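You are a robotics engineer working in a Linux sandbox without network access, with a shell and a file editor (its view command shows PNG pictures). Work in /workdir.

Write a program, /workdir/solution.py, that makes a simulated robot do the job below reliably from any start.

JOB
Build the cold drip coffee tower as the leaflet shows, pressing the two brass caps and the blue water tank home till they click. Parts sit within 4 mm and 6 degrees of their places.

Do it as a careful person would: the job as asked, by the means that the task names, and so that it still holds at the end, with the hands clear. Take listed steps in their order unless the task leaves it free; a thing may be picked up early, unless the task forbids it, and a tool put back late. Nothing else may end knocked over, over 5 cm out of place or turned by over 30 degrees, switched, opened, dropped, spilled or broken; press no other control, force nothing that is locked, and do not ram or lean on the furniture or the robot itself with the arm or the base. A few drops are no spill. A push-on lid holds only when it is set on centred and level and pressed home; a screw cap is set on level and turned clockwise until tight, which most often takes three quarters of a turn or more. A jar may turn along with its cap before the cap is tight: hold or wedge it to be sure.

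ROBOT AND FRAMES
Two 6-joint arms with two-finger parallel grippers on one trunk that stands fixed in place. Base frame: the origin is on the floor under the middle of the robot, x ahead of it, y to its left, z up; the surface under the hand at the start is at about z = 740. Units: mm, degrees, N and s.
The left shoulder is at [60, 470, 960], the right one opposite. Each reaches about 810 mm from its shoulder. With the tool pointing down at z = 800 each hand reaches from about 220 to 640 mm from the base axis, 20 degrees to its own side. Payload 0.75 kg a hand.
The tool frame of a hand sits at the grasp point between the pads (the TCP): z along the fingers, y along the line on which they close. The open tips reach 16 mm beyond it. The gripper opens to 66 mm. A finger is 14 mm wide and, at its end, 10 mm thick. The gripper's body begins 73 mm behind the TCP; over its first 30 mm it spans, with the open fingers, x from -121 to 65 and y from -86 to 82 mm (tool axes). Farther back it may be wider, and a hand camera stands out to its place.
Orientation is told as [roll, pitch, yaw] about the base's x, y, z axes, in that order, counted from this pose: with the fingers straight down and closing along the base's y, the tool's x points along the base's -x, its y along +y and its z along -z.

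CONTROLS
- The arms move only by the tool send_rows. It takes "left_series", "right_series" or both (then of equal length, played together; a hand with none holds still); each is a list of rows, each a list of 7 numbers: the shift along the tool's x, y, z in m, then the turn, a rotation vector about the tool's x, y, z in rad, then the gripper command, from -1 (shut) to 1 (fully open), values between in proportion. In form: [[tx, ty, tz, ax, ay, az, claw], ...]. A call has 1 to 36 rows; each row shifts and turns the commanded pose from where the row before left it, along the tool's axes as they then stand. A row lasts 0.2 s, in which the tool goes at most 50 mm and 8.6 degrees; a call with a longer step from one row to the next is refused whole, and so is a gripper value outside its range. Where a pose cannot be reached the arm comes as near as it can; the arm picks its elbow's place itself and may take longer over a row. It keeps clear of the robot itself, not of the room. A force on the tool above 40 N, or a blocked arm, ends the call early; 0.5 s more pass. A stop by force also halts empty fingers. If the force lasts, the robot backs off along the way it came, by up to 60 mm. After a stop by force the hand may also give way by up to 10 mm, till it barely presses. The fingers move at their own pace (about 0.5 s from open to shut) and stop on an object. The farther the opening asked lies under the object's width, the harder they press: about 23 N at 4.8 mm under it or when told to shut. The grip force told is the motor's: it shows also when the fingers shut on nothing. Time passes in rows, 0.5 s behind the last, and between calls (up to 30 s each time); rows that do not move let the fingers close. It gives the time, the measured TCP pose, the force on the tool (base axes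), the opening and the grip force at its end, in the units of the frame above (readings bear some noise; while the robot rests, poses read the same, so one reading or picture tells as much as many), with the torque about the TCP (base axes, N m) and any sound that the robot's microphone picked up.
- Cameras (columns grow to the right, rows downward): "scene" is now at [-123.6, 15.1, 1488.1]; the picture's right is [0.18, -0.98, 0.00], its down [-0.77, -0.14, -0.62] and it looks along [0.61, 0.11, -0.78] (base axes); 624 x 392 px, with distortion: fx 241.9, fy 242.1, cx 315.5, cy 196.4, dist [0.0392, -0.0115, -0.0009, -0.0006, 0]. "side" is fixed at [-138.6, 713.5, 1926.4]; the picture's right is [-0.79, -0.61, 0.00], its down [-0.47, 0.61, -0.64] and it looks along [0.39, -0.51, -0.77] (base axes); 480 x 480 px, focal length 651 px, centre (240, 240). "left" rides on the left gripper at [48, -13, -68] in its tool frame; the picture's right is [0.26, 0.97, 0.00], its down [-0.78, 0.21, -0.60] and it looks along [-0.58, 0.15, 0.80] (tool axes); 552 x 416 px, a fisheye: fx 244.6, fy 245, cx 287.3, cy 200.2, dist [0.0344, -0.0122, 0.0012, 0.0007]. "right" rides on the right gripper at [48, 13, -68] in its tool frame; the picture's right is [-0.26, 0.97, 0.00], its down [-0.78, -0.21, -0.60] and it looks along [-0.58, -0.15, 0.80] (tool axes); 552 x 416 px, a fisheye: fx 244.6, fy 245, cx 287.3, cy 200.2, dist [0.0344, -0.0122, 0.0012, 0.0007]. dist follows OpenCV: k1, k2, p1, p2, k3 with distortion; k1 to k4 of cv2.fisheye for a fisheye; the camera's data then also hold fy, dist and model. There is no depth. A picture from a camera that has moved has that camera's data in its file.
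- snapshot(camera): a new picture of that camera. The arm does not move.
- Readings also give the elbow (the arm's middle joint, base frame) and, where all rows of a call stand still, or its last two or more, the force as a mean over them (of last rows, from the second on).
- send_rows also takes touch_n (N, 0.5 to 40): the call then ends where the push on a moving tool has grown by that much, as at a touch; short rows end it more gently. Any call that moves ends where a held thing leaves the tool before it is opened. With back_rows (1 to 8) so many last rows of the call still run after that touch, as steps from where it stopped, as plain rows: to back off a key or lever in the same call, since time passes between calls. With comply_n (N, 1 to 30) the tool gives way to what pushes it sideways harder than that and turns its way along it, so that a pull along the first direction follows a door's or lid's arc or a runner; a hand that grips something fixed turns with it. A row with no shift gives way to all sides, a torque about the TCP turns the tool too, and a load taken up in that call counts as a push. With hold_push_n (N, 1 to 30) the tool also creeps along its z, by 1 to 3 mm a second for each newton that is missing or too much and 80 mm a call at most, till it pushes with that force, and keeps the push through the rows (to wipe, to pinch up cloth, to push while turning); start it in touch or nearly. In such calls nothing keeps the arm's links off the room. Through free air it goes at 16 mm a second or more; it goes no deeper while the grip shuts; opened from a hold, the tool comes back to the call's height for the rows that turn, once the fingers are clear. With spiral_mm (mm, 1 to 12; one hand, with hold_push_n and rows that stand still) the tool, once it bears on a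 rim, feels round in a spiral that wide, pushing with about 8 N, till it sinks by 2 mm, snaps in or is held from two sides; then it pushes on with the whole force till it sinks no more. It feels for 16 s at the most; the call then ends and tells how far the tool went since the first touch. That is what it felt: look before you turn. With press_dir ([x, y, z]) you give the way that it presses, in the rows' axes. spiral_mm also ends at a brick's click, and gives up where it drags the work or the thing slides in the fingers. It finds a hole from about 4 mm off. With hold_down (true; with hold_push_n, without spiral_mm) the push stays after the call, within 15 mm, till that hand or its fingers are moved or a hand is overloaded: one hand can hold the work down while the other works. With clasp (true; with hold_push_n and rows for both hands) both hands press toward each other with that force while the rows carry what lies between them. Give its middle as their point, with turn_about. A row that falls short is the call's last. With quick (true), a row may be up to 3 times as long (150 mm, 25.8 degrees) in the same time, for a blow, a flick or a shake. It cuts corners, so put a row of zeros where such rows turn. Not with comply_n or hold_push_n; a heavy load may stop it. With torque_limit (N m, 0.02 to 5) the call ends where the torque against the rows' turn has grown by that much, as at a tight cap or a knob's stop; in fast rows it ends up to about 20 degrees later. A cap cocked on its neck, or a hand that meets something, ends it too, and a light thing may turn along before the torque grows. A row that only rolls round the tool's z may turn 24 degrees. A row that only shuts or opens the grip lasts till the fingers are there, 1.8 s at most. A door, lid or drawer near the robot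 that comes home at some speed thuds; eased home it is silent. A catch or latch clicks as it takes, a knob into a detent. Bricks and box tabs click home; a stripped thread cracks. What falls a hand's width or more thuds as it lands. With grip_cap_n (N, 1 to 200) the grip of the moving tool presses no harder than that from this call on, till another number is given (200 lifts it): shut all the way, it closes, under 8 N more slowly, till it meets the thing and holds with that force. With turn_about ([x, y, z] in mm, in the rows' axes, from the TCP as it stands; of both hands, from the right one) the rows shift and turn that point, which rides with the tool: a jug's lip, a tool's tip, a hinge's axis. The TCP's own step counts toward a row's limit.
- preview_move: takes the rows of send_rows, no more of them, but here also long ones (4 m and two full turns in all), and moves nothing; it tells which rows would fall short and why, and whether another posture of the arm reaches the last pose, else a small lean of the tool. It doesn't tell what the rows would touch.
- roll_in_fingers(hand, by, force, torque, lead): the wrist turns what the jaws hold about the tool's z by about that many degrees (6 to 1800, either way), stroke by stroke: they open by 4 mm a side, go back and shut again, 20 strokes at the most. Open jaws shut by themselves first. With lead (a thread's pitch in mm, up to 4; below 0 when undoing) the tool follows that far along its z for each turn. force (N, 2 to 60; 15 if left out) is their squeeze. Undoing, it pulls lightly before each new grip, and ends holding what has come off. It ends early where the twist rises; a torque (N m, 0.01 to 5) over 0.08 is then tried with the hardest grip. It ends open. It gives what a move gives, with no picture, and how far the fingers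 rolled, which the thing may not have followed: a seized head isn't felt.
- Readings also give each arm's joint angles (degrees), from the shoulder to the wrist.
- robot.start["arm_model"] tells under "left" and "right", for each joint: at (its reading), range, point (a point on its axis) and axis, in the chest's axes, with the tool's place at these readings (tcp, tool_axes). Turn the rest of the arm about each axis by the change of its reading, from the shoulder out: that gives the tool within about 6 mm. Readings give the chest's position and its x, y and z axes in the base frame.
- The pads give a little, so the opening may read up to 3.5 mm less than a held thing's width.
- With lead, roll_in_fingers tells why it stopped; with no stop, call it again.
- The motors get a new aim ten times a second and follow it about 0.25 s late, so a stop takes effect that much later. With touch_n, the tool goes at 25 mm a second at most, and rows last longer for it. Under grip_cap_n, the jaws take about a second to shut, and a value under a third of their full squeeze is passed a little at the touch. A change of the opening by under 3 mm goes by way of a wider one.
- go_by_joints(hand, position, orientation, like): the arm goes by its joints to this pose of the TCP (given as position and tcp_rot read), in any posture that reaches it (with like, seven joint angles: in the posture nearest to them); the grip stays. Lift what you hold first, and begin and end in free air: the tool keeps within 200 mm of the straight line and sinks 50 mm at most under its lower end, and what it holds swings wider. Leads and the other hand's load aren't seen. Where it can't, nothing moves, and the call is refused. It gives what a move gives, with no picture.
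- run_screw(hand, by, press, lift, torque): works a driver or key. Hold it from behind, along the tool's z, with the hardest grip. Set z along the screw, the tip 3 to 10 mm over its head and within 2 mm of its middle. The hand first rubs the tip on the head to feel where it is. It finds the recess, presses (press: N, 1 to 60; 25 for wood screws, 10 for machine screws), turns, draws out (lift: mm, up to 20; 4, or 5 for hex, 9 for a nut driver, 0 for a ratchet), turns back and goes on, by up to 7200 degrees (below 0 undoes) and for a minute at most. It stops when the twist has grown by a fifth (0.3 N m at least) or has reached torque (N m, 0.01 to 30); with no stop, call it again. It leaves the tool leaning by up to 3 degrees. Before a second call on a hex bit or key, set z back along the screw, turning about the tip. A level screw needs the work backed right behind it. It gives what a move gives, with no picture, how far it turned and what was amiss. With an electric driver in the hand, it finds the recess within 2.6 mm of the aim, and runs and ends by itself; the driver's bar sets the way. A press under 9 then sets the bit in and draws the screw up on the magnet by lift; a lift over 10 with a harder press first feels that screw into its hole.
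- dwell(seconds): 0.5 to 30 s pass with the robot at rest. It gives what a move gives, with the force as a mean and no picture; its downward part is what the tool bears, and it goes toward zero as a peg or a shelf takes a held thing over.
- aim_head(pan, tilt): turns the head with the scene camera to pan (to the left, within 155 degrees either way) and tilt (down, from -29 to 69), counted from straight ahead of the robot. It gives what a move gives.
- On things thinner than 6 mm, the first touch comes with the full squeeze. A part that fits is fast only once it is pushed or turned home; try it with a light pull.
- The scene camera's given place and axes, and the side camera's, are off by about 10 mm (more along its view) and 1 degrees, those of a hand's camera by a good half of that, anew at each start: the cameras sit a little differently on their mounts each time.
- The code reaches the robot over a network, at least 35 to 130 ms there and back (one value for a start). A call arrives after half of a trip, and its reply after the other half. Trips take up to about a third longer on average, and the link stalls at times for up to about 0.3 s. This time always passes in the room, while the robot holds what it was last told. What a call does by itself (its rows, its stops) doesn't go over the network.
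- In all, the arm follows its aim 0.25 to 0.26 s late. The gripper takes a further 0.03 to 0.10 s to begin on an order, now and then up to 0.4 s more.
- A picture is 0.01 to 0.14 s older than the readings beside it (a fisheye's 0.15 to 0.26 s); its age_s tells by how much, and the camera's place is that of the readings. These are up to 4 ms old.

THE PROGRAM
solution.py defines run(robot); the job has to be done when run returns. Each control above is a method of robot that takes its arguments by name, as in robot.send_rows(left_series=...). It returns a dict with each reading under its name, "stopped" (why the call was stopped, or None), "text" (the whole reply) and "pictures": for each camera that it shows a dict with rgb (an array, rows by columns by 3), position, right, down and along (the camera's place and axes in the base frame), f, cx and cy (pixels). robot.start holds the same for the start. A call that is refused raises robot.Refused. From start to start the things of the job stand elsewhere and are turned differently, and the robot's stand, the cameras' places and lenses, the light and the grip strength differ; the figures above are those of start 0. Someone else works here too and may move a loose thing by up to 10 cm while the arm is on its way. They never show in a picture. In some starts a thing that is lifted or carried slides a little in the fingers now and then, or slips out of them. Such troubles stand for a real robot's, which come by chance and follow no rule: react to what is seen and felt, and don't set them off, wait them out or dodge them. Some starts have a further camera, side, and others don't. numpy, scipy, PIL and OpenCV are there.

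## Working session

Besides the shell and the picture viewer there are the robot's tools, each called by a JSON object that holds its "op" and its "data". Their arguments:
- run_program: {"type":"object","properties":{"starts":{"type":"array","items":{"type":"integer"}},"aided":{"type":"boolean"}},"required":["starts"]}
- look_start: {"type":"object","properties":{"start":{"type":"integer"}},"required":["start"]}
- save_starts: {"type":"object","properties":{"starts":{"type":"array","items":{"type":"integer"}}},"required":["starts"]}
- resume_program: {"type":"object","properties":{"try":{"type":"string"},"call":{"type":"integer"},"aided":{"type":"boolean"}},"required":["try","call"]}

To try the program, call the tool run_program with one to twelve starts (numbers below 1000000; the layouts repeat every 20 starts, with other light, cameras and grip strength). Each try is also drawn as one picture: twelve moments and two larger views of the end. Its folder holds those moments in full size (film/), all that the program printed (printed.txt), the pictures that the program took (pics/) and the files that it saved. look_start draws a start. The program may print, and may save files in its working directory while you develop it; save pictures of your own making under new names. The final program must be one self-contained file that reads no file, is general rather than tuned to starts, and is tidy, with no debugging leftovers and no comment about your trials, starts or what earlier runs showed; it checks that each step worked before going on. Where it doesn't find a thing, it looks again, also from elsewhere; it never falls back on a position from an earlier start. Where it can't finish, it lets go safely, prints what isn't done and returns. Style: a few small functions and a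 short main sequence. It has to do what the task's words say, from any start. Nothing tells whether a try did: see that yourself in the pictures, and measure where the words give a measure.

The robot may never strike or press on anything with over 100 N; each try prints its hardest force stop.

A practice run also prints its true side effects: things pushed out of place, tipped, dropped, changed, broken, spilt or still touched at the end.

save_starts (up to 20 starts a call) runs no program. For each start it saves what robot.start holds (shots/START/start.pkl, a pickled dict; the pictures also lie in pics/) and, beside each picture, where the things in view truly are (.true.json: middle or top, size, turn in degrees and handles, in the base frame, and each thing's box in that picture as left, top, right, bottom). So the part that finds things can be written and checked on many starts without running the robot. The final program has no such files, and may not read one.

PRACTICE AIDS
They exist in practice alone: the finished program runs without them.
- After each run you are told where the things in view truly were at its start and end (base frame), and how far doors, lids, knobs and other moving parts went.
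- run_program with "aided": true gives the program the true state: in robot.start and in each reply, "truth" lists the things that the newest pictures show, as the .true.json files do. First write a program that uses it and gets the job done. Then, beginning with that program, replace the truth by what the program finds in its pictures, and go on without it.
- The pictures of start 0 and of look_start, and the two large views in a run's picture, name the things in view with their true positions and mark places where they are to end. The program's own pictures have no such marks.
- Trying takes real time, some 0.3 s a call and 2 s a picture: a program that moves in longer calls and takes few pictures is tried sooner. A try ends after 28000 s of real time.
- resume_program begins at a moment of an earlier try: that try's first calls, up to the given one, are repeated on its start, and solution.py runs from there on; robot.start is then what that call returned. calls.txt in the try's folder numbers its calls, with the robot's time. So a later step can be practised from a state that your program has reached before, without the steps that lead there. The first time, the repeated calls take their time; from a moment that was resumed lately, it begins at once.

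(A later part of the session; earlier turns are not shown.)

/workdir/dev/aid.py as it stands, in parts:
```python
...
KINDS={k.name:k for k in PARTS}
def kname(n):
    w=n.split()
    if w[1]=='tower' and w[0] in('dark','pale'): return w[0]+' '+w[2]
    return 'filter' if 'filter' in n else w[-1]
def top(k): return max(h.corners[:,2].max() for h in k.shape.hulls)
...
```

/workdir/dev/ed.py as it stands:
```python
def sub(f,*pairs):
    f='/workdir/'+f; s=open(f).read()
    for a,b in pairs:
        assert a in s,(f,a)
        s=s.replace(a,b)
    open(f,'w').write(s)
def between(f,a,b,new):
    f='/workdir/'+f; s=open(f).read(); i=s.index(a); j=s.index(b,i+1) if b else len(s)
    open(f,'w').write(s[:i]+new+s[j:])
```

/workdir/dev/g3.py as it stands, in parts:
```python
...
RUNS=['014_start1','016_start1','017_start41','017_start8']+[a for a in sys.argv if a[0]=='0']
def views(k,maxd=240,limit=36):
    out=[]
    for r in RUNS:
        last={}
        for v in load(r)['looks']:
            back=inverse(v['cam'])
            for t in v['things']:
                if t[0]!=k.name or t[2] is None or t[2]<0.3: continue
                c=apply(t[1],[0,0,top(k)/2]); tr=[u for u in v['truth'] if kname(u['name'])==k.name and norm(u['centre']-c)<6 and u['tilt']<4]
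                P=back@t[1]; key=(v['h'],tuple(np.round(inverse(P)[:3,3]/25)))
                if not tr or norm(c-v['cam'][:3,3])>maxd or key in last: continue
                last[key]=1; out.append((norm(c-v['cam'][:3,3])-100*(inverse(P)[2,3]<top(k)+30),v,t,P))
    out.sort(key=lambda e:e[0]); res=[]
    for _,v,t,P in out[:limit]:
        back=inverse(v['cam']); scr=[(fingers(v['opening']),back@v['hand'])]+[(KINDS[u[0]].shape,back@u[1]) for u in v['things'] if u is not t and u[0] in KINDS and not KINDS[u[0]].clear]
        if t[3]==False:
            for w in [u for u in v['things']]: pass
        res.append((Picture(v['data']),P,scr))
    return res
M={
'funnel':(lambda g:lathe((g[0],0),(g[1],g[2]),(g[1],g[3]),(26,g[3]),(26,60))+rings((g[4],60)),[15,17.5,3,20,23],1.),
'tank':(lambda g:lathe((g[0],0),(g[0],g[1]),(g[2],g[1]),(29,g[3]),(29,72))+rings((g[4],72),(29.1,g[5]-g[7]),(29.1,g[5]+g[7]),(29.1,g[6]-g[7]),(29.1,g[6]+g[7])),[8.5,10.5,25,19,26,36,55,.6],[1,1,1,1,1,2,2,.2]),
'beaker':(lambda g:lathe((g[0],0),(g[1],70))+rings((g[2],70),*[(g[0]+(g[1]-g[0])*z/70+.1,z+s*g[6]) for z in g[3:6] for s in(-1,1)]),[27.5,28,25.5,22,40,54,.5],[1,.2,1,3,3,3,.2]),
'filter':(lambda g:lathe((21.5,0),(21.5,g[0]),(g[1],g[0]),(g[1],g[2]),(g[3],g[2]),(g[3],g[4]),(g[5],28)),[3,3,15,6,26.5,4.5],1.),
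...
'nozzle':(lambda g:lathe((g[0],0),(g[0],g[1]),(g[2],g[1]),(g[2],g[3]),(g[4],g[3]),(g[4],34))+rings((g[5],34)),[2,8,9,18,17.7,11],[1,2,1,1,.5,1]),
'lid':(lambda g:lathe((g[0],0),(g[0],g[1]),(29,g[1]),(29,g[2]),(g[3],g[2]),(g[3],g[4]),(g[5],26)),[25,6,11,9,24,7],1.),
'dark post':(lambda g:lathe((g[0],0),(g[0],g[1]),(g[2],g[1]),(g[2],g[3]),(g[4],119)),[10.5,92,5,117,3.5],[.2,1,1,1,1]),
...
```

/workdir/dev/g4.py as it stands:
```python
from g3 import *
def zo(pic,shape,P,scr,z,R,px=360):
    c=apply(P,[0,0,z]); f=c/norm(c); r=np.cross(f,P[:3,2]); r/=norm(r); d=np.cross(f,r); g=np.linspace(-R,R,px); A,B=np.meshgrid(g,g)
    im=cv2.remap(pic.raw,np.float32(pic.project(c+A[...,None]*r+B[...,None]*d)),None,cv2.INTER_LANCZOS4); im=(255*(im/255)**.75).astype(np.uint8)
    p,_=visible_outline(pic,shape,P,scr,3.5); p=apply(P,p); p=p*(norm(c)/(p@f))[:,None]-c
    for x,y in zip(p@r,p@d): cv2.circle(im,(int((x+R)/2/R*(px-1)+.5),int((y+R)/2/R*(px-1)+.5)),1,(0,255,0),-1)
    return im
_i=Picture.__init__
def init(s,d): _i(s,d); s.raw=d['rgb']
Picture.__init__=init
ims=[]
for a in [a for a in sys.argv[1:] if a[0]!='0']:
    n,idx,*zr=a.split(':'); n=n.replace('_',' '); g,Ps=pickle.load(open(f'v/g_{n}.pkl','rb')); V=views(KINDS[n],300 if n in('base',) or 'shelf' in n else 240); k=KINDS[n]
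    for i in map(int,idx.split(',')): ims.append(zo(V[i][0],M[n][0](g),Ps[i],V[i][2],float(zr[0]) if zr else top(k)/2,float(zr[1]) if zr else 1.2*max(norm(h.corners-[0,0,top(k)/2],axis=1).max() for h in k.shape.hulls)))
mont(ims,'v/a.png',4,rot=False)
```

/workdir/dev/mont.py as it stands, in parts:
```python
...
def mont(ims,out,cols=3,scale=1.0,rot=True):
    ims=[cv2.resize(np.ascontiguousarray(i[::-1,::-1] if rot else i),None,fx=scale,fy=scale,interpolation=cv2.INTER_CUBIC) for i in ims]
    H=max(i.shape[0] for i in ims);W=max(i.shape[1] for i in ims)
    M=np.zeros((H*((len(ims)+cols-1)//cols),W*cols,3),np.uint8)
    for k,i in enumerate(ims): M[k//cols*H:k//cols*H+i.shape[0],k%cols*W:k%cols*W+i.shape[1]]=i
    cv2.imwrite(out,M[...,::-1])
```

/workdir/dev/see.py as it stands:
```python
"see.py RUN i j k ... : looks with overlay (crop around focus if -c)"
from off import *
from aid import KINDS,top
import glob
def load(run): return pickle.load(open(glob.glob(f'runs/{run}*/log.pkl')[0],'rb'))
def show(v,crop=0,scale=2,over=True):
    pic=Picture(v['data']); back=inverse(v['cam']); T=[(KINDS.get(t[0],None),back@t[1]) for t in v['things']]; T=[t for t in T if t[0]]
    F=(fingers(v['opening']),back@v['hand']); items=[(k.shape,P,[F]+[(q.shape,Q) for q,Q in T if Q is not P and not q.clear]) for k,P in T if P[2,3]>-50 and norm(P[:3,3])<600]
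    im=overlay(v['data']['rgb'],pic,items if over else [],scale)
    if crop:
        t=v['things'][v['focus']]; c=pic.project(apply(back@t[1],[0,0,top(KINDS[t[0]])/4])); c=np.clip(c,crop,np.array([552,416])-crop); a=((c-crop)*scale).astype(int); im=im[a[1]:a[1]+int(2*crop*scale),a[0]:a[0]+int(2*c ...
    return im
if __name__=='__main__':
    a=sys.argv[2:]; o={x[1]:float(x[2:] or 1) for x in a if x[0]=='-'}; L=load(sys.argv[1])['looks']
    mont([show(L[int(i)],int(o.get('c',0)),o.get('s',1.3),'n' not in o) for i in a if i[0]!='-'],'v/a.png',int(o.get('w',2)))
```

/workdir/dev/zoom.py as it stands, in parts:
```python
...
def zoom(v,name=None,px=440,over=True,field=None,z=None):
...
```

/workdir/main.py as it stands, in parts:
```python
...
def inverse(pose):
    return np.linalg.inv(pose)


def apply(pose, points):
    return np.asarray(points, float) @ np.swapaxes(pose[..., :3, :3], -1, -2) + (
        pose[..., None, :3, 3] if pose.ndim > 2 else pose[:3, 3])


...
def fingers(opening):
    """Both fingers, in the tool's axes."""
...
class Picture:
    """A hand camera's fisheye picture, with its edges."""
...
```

View /workdir/v/a.png

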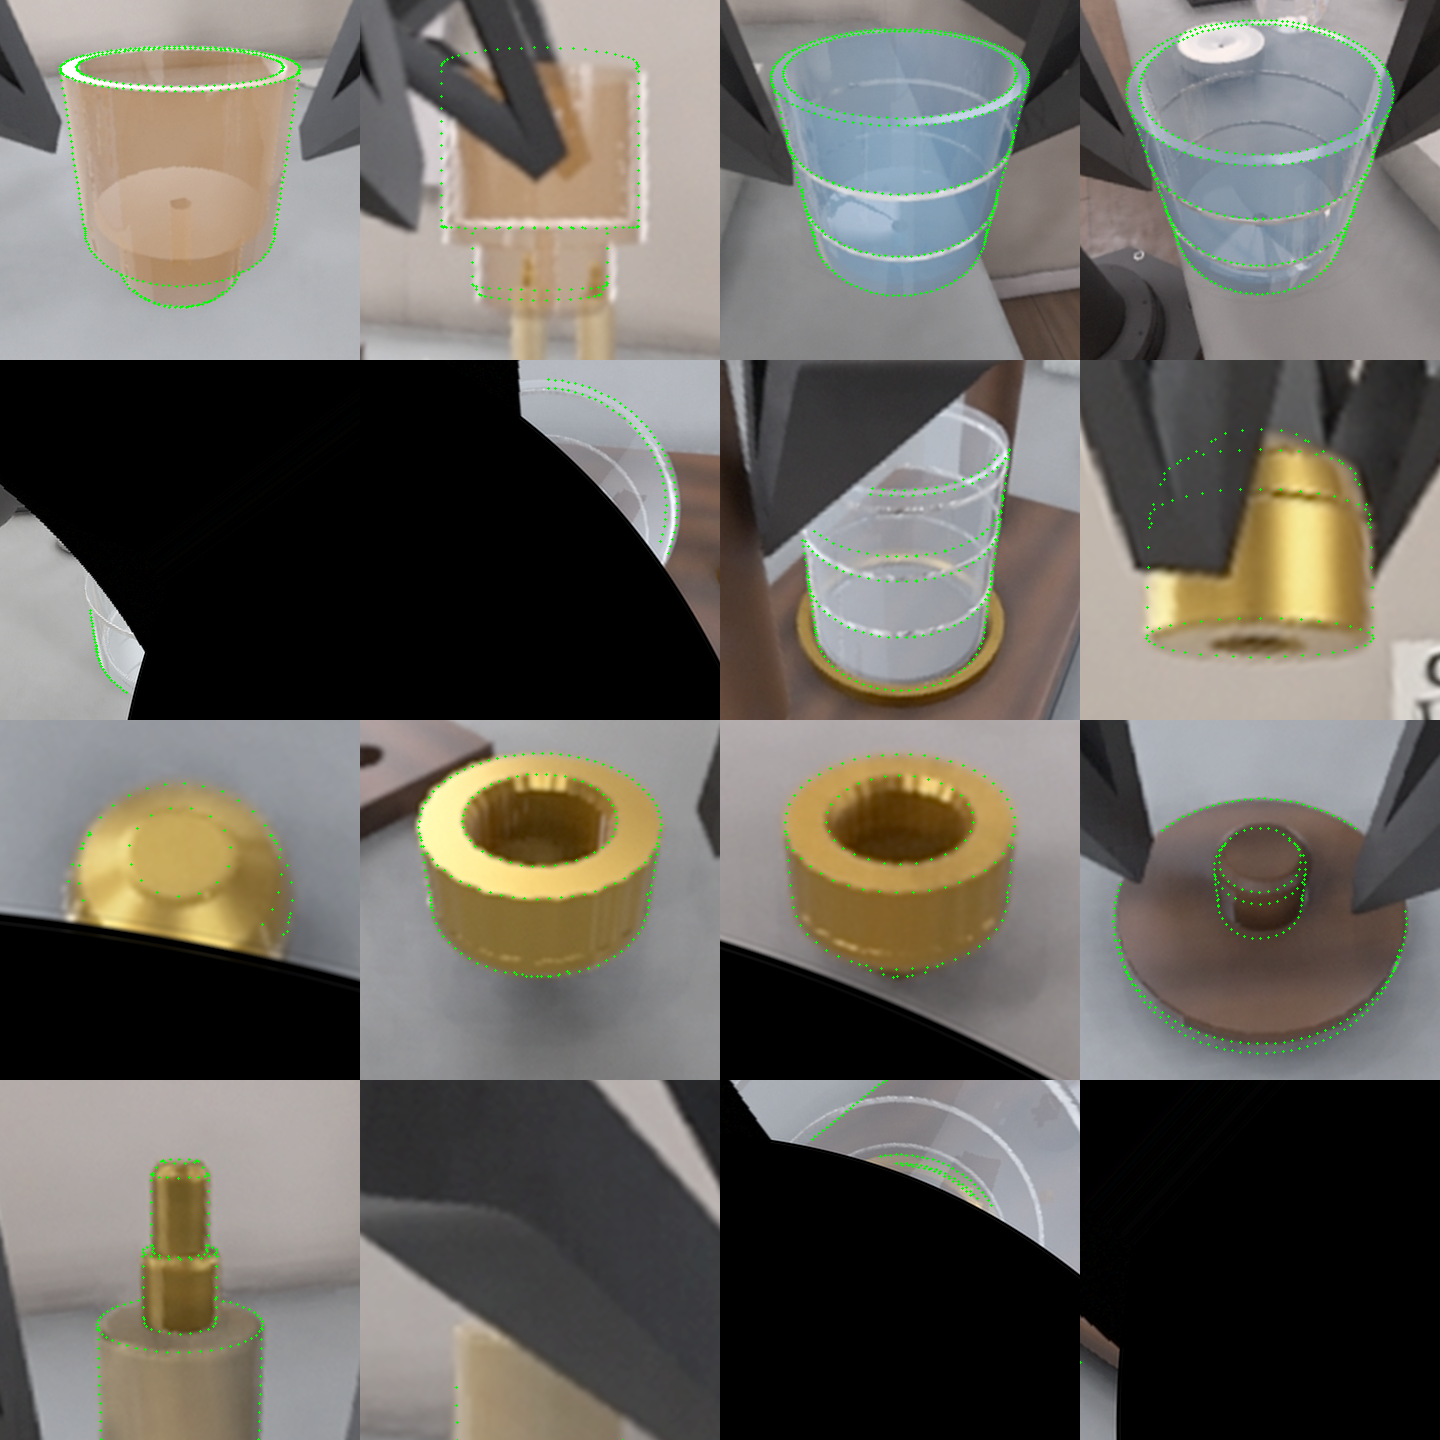

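```bash
cd /workdir; python3 - <<'EOF'
import sys; sys.path.insert(0,'dev')
from ed import *
between('dev/g3.py','def views','M={','''def views(k,maxd=240,limit=36):
    out=[]
    for r in RUNS:
        last={}; hands={}
        for v in load(r)['looks']:
            back=inverse(v['cam']); hands[v['h']]=v
            for j,t in enumerate(v['things']):
                if t[0]!=k.name or t[2] is None or t[2]<0.3: continue
                c=apply(t[1],[0,0,top(k)/2]); tr=[u for u in v['truth'] if kname(u['name'])==k.name and norm(u['centre']-c)<6 and u['tilt']<4]
                P=back@t[1]; key=(v['h'],tuple(np.round(inverse(P)[:3,3]/25))); d=apply(back,c)
                if not tr or norm(d)>maxd or key in last or d[2]/norm(d)<.75 or abs(d[1])/norm(d)>.55: continue
                scr=[(fingers(v['opening']),back@v['hand'])]+[(KINDS[u[0]].shape,back@u[1]) for u in v['things'] if u is not t and u[0] in KINDS and not KINDS[u[0]].clear]
                o=hands.get('left' if v['h']=='right' else 'right')
                if o and j<len(o['things']) and o['things'][j][3]: scr.append((fingers(o['opening'])+PALM,P@inverse(o['things'][j][1])@o['hand']))
                last[key]=1; out.append((norm(d)-60*(inverse(P)[2,3]<top(k)+30),v,scr,P))
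    out.sort(key=lambda e:e[0])
    return [(Picture(v['data']),P,scr) for _,v,scr,P in out[:limit]]
''')
sub('dev/g3.py',("[27.5,28,25.5,22,40,54,.5],[1,.2,1,3,3,3,.2]","[28,28,25.5,22,37,51,.45],[.01,.01,1,3,3,3,.001]"),("[1,1,1,1,1,2,2,.2]","[1,1,1,1,1,2,2,.001]"),("[15,17.5,3,20,23]","[15.5,17.5,2.5,19,23]"),("[25,6,11,9,24,7]","[25,7,12,9,24,7]"))
EOF
python3 dev/g3.py funnel tank beaker filter dish cap nozzle & python3 dev/g3.py lid dark_post pale_post dark_shelf pale_shelf base; wait;  python3 dev/g4.py funnel:1,2,3 tank:1,2 beaker:0,5,12 lid:0,1,2,3 dish:0,1 base:0,10:20:70
```

```text
funnel 9 views, w 0.68 [15.9 17.8  2.6 17.7 22.6] +- [0.1 0.1 0.1 0.1 0.1]
tank 7 views, w 0.55 [ 9.6 11.8 25.2 19.1 26.4 36.9 55.6  0.6] +- [0.1 0.1 0.1 0.1 0.  0.1 0.1 0. ]
beaker 24 views, w 0.54 [28.  28.  25.8 23.3 44.1 47.   0.4] +- [0.  0.  0.  0.1 0.1 0.1 0. ]
filter 10 views, w 0.63 [ 2.6  2.9 15.2  5.9 26.4  4.9] +- [0.1 0.  0.1 0.  0.1 0. ]
dish 9 views, w 0.79 [20.7 21.1  0.   7. ] +- [0.1 0.1 0.1 0. ]
cap 22 views, w 0.64 [12.1  9.6 16.3  4.8] +- [0.1 0.  0.1 0. ]
nozzle 8 views, w 0.77 [ 1.7  8.3  9.2 18.6 17.6 11.2] +- [0.2 0.2 0.2 0.1 0.1 0.1]
lid 3 views, w 0.76 [22.7  7.8 12.8  8.4 24.2  7.2] +- [0.4 0.2 0.2 0.1 0.2 0.1]
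dark post 34 views, w 0.80 [ 10.3  91.8   4.7 116.8   3.3] +- [0.  0.1 0.  0.1 0.1]
pale post 35 views, w 0.82 [10.4 80.   4.6 89.1  3.4 98.6  2.1] +- [0.  0.1 0.  0.1 0.  0.1 0.1]
dark shelf 12 views, w 0.76 [ 5.6 72.  18.6] +- [0.  0.1 0. ]
pale shelf 10 views, w 0.83 [ 5.6 71.9 10.6] +- [0.1 0.1 0. ]
base 24 views, w 0.66 [ -0.3 198.8 107.7  18.1   4.4  36.5   4.1  72.4  34.1  25.5  30.4] +- [0.1 0.1 0.1 0.1 0.  0.3 0.1 0.1 0.  0.1 0. ]Traceback (most recent call last):
  File "/workdir/dev/g4.py", line 14, in <module>
    for i in map(int,idx.split(',')): ims.append(zo(V[i][0],M[n][0](g),Ps[i],V[i][2],float(zr[0]) if zr else top(k)/2,float(zr[1]) if zr else 1.2*max(norm(h.corners-[0,0,top(k)/2],axis=1).max() for h in k.shape.hulls)))
                                                    ~^^^
IndexError: list index out of range
```

View /workdir/v/a.png

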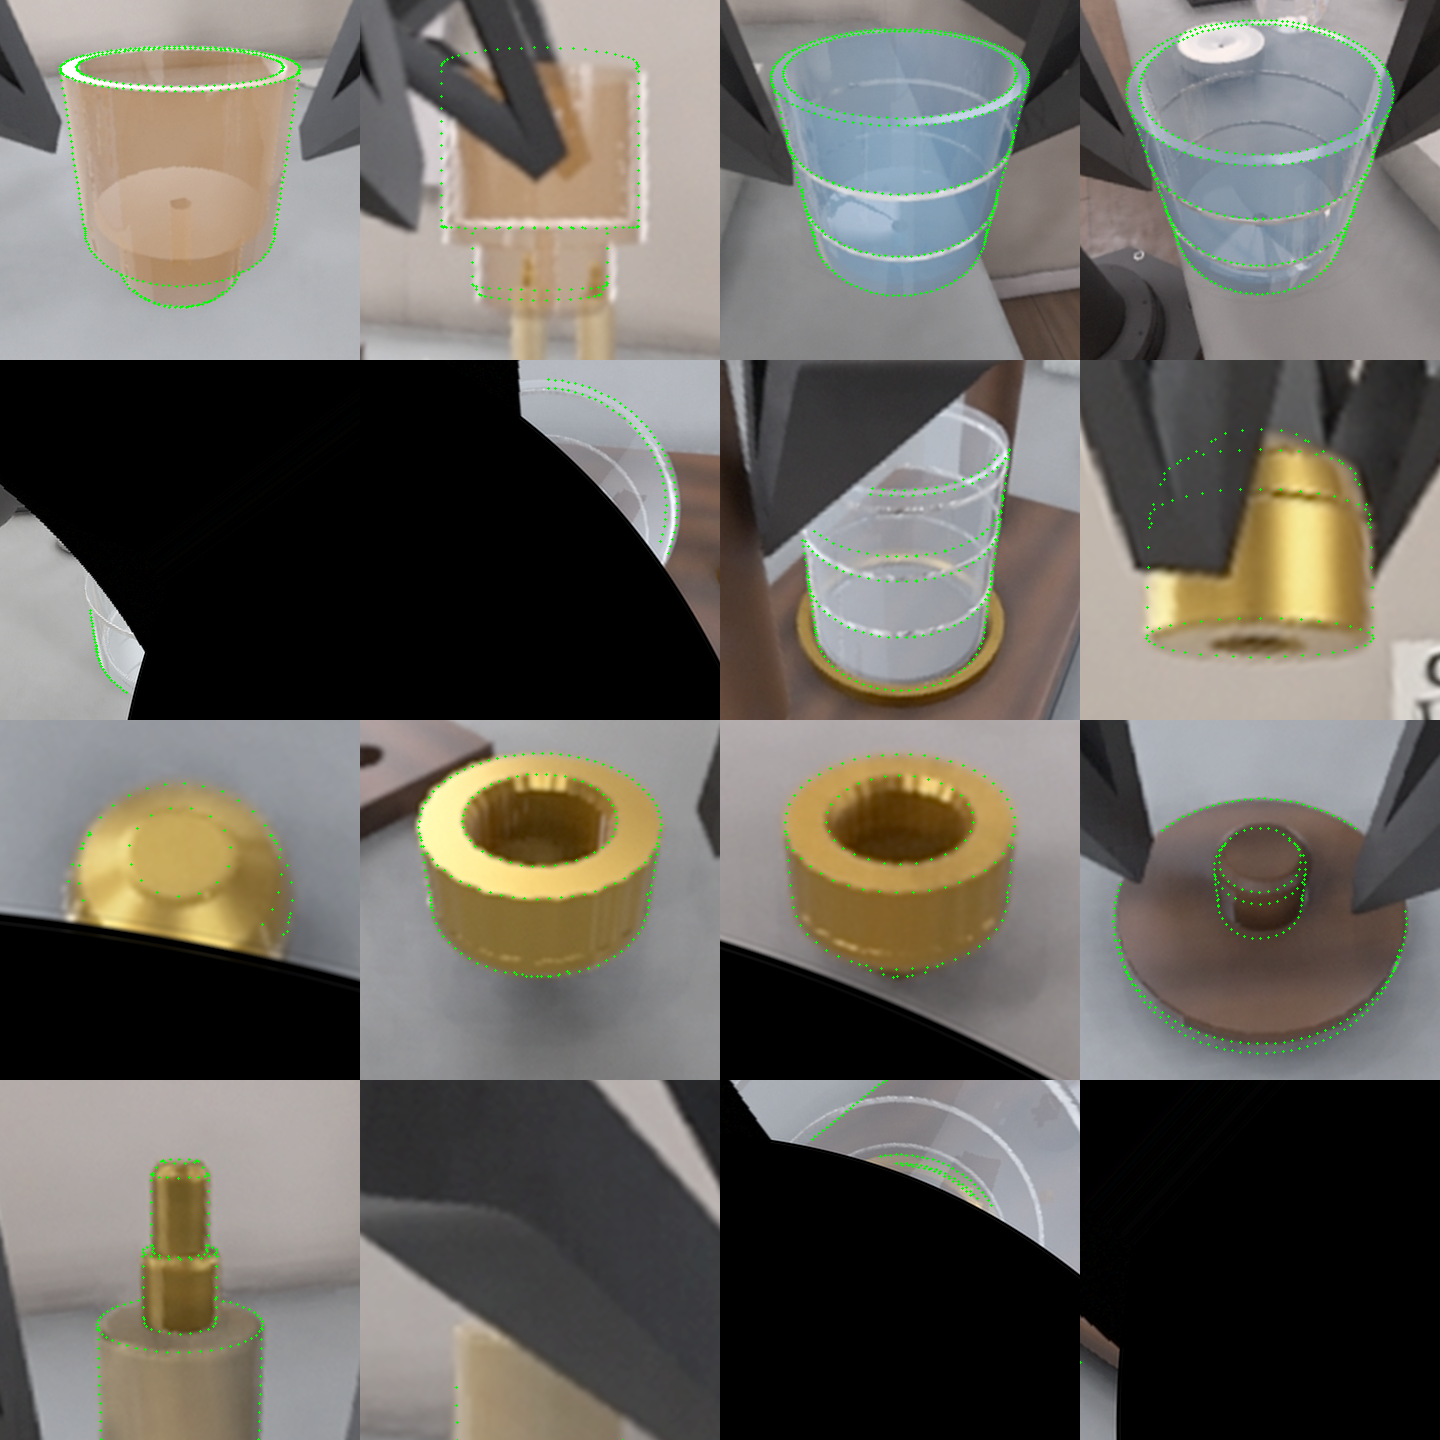

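```bash
cd /workdir; python3 - <<'EOF'
import sys; sys.path.insert(0,'dev')
from zoom import *
L=load('016_start1')['looks']
ims=[zoom(L[13],'base',700,True,70,10),zoom(L[39],'base',700,False,70,10),zoom(L[44],'base',700,False,70,10),zoom(L[17],'beaker',700,False,55,25)]
mont(ims,'v/a.png',2,rot=False)
EOF
```

```text
(no output)
```

View /workdir/v/a.png

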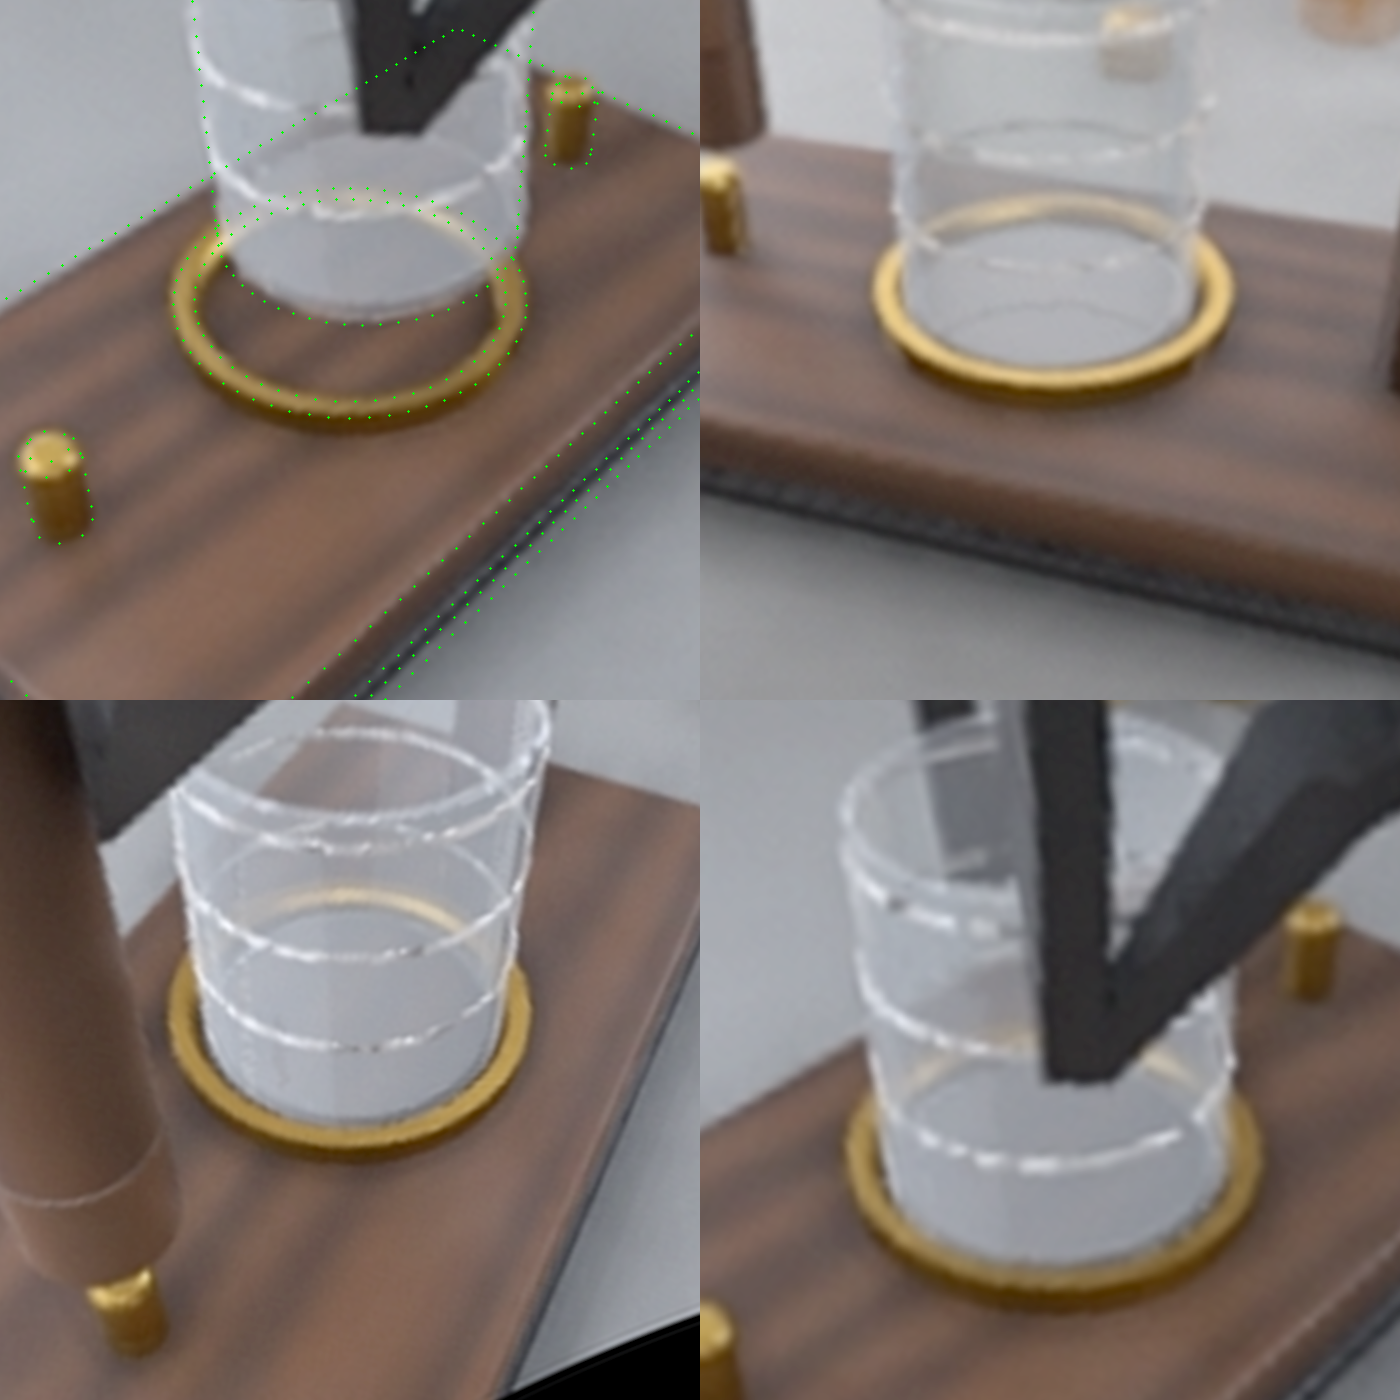

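```bash
cd /workdir; ls; wc -l src/*.py dev/*.py
```

```text
__pycache__
build.py
dev
main.py
pics
runs
shots
solution.py
src
start0
tr.py
v
    89 src/00_head.py
    60 src/05_belief.py
    90 src/08_shapes.py
   187 src/10_arm.py
    70 src/15_kinds.py
   161 src/20_picture.py
   181 src/30_plan.py
    66 src/40_bench.py
   123 src/50_job.py
    75 dev/aid.py
    13 dev/an1.py
    27 dev/cam.py
    46 dev/ctl.py
     9 dev/ed.py
    20 dev/f1.py
    42 dev/f2.py
     5 dev/g1.py
    15 dev/g2.py
    40 dev/g3.py
    15 dev/g4.py
    46 dev/geo.py
     8 dev/grid.py
    35 dev/kin.py
     7 dev/mont.py
     6 dev/mv.py
    25 dev/off.py
    29 dev/p1.py
    15 dev/rec.py
    50 dev/replay.py
     7 dev/s_aid.py
    20 dev/s_photo.py
    15 dev/see.py
    12 dev/t1.py
    22 dev/t10.py
    17 dev/t11.py
    18 dev/t2.py
    26 dev/t3.py
    23 dev/t4.py
    11 dev/t5.py
     8 dev/t6.py
    11 dev/t7.py
    17 dev/t8.py
    12 dev/t9.py
   131 dev/vis.py
    18 dev/x1.py
    16 dev/zoom.py
  1939 total
```

```bash
cd /workdir; cat src/00_head.py src/05_belief.py src/08_shapes.py
```

```text
"""Builds the cold drip coffee tower with two camera-guided arms.

Lengths are in mm and angles in radians, unless a name says degrees. Poses are 4 x 4 matrices.
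"""
from dataclasses import dataclass
from itertools import product

import cv2
import numpy as np
from numpy.linalg import norm
from scipy.spatial import ConvexHull
from scipy.spatial.transform import Rotation

DEG = np.pi / 180
TABLE = 740.0
UP = np.array([0.0, 0.0, 1.0])
RANDOM = np.random.default_rng(0)


class Trouble(Exception):
    """A step did not work."""


# ---------------------------------------------------------------- poses

def turn(axis, angle):
    """Pose(s) turned about the x, y or z axis (0, 1, 2)."""
    i, j = (axis + 1) % 3, (axis + 2) % 3
    pose = np.tile(np.eye(4), np.shape(angle) + (1, 1))
    pose[..., i, i] = pose[..., j, j] = np.cos(angle)
    pose[..., j, i] = np.sin(angle)
    pose[..., i, j] = -np.sin(angle)
    return pose


def shift(x, y, z):
    """Shifted pose(s)."""
    offset = np.stack(np.broadcast_arrays(x, y, z), -1)
    pose = np.tile(np.eye(4), offset.shape[:-1] + (1, 1))
    pose[..., :3, 3] = offset
    return pose


def twist(step):
    """The pose for a shift and a rotation vector."""
    pose = shift(*step[:3])
    pose[:3, :3] = cv2.Rodrigues(np.array(step[3:6], float))[0]
    return pose


def untwist(pose):
    return np.r_[pose[:3, 3], Rotation.from_matrix(pose[:3, :3]).as_rotvec()]


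def adjoint(pose):
    """Carries a small twist from a pose's own axes to its parent's."""
    axes = pose[:3, :3]
    return np.block([[axes, np.cross(pose[:3, 3], axes.T).T], [np.zeros((3, 3)), axes]])


def inverse(pose):
    return np.linalg.inv(pose)


def apply(pose, points):
    return np.asarray(points, float) @ np.swapaxes(pose[..., :3, :3], -1, -2) + (
        pose[..., None, :3, 3] if pose.ndim > 2 else pose[:3, 3])


def wrap(angle, period=2 * np.pi):
    return (angle + period / 2) % period - period / 2


def yaw_of(pose):
    return np.arctan2(pose[1, 0], pose[0, 0])


def lean_of(pose):
    return np.arccos(np.clip(pose[2, 2], -1, 1))


def spread(mm, degrees):
    """Standard deviations of a twist, each given as one number or three."""
    return np.r_[np.broadcast_to(mm, 3), np.broadcast_to(degrees, 3) * DEG]


TOOL_DOWN = turn(1, np.pi)


# ---------------------------------------------------------------- what is known, and how well

class Belief:
    """A Kalman filter over the errors of all poses and of the arms' calibration, six numbers for each."""

    def __init__(self, room=44):
        self.nudges, self.cov = [], np.zeros((6 * room, 6 * room))

    def add(self, nudge, deviations):
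        """Takes on six numbers; nudge(step) corrects them."""
        slot = slice(6 * len(self.nudges), 6 * len(self.nudges) + 6)
        self.nudges.append(nudge)
        self.fade(slot, 0, np.diag(deviations))
        return slot

    def fade(self, slot, keep, doubt):
        """Keeps a share of what is known of these numbers, and adds fresh doubt (a covariance's root)."""
        self.cov[slot] *= keep
        self.cov[:, slot] *= keep
        self.cov[slot, slot] += doubt @ doubt.T

    def fuse(self, slopes, information, pull):
        """Takes in a measurement of slopes @ errors, in information form."""
        cross = self.cov @ slopes.T
        gain = cross @ inverse(np.eye(6) + information @ slopes @ cross)
        self.cov -= gain @ information @ cross.T
        self.cov = (self.cov + self.cov.T) / 2
        for nudge, step in zip(self.nudges, (gain @ pull).reshape(-1, 6)):
            nudge(step)


class Node:
    """An uncertain pose, told from its parent's (or from the base frame)."""

    def __init__(self, belief, parent=None, local=np.eye(4), deviations=np.zeros(6)):
        self.belief, self.parent, self.local = belief, parent, local
        self.slot = belief.add(self.nudge, deviations)

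    def nudge(self, step):
        self.local = self.local @ twist(step)

    def pose(self):
        return self.parent.pose() @ self.local if self.parent else self.local

    def slopes(self):
        """This pose's twist, in the base frame, for each of the belief's numbers."""
        slopes = self.parent.slopes() if self.parent else np.zeros((6, len(self.belief.cov)))
        slopes[:, self.slot] += adjoint(self.pose())
        return slopes

    def put(self, parent, pose):
        """Starts afresh at a pose in the base frame, riding on parent."""
        self.parent, self.local = parent, inverse(parent.pose()) @ pose if parent else pose
        self.belief.fade(self.slot, 0, np.zeros((6, 6)))

    def loosen(self, deviations, about=None):
        """Adds doubt, told in the axes of a pose (if none: in level axes at the thing's own place)."""
        pose = self.pose()
        about = shift(*pose[:3, 3]) if about is None else about
        self.belief.fade(self.slot, 1, adjoint(inverse(pose) @ about) * deviations)
# ---------------------------------------------------------------- shapes

class Hull:
    """A convex solid, as the planes that bound it."""

    def __init__(self, corners):
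        self.corners = np.array(corners, float)
        self.planes = np.unique(ConvexHull(self.corners).equations.round(5), axis=0).astype(np.float32)
        self.middle = (self.corners.min(0) + self.corners.max(0)) / 2
        self.radius = norm(self.corners - self.middle, axis=1).max()

    def heights(self, points):
        return np.float32(points) @ self.planes[:, :3].T + self.planes[:, 3]

    def skin(self, step):
        """Points all over the surface, at most a step apart."""
        points = []
        for face in self.corners[ConvexHull(self.corners).simplices]:
            count = int(norm(face - np.roll(face, 1, 0), axis=1).max() / step * 2) + 1
            points += [np.array([i, j, count - i - j]) @ face / count for i in range(count + 1) for j in range(count + 1 - i)]
        points = np.vstack([self.corners, points])
        return points[np.unique(np.round(points / step), axis=0, return_index=True)[1]]

    def hides(self, points, eye, grow):
        """Which points lie behind the solid, grown by so much."""
        near, far = self.heights(eye) - grow, self.heights(points) - grow
        share = near / np.where(near == far, 1e-9, near - far)
        enter = np.where(near > 0, np.where(far < 0, share, 2), 0).max(1)
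        leave = np.where((far > 0) & (near <= 0), share, 1).min(1)
        return enter < leave


@dataclass
class Shape:
    """Solids, and the straight edges, rings (x, radius, z) and turned walls (x, r0, z0, r1, z1) that show."""
    hulls: tuple = ()
    edges: tuple = ()
    rings: tuple = ()
    walls: tuple = ()

    def __add__(self, other):
        return Shape(*(a + b for a, b in zip(vars(self).values(), vars(other).values())))

    def outline(self, eye, step):
        """Points along all lines that could show from eye, and the lines' directions there."""
        lines, points, ways = list(self.edges), [np.zeros((0, 3))], [np.zeros((0, 3))]
        for x, r0, z0, r1, z1 in self.walls:
            graze = (r0 + (r1 - r0) * (eye[2] - z0) / (z1 - z0)) / np.hypot(eye[0] - x, eye[1])
            for side in (-1, 1) if abs(graze) < 1 else ():
                angle = np.arctan2(eye[1], eye[0] - x) + side * np.arccos(graze)
                lines.append([(x + r * np.cos(angle), r * np.sin(angle), z) for r, z in ((r0, z0), (r1, z1))])
        for start, end in np.array(lines, float).reshape(-1, 2, 3):
            count = int(norm(end - start) / step)
            points.append(start + np.outer((np.arange(count) + 0.5) / max(count, 1), end - start))
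            ways.append(np.tile((end - start) / norm(end - start), (count, 1)))
        for x, radius, z in self.rings:
            angle = np.linspace(0, 2 * np.pi, max(4, int(2 * np.pi * radius / step)), endpoint=False)
            points.append(np.c_[x + radius * np.cos(angle), radius * np.sin(angle), z + 0 * angle])
            ways.append(np.c_[-np.sin(angle), np.cos(angle), 0 * angle])
        return np.vstack(points), np.vstack(ways)


def lathe(*profile, x=0):
    """A turned shape from its (radius, height) corners, bottom first."""
    walls = tuple((x, *a, *b) for a, b in zip(profile, profile[1:]) if b[1] > a[1])
    angles = np.arange(16) * np.pi / 8
    hulls = tuple(Hull([(x + r * np.cos(a), r * np.sin(a), z) for r, z in ((r0, z0), (r1, z1)) for a in angles])
                  for _, r0, z0, r1, z1 in walls)
    return Shape(hulls, (), tuple((x, r, z) for r, z in profile), walls)


def rings(*circles, x=0):
    return Shape(rings=tuple((x, r, z) for r, z in circles))


def prism(bottom, top):
    """The solid between two outlines with as many corners each."""
    edges = [pair for face in (bottom, top) for pair in zip(face, face[1:] + face[:1])] + list(zip(bottom, top))
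    return Shape((Hull(bottom + top),), tuple(edges))


def block(xs, ys, zs):
    corners = [(xs[0], ys[0]), (xs[1], ys[0]), (xs[1], ys[1]), (xs[0], ys[1])]
    return prism(*([(x, y, z) for x, y in corners] for z in zs))


def slab(length, width, low, high):
    return block((-length / 2, length / 2), (-width / 2, width / 2), (low, high))
```

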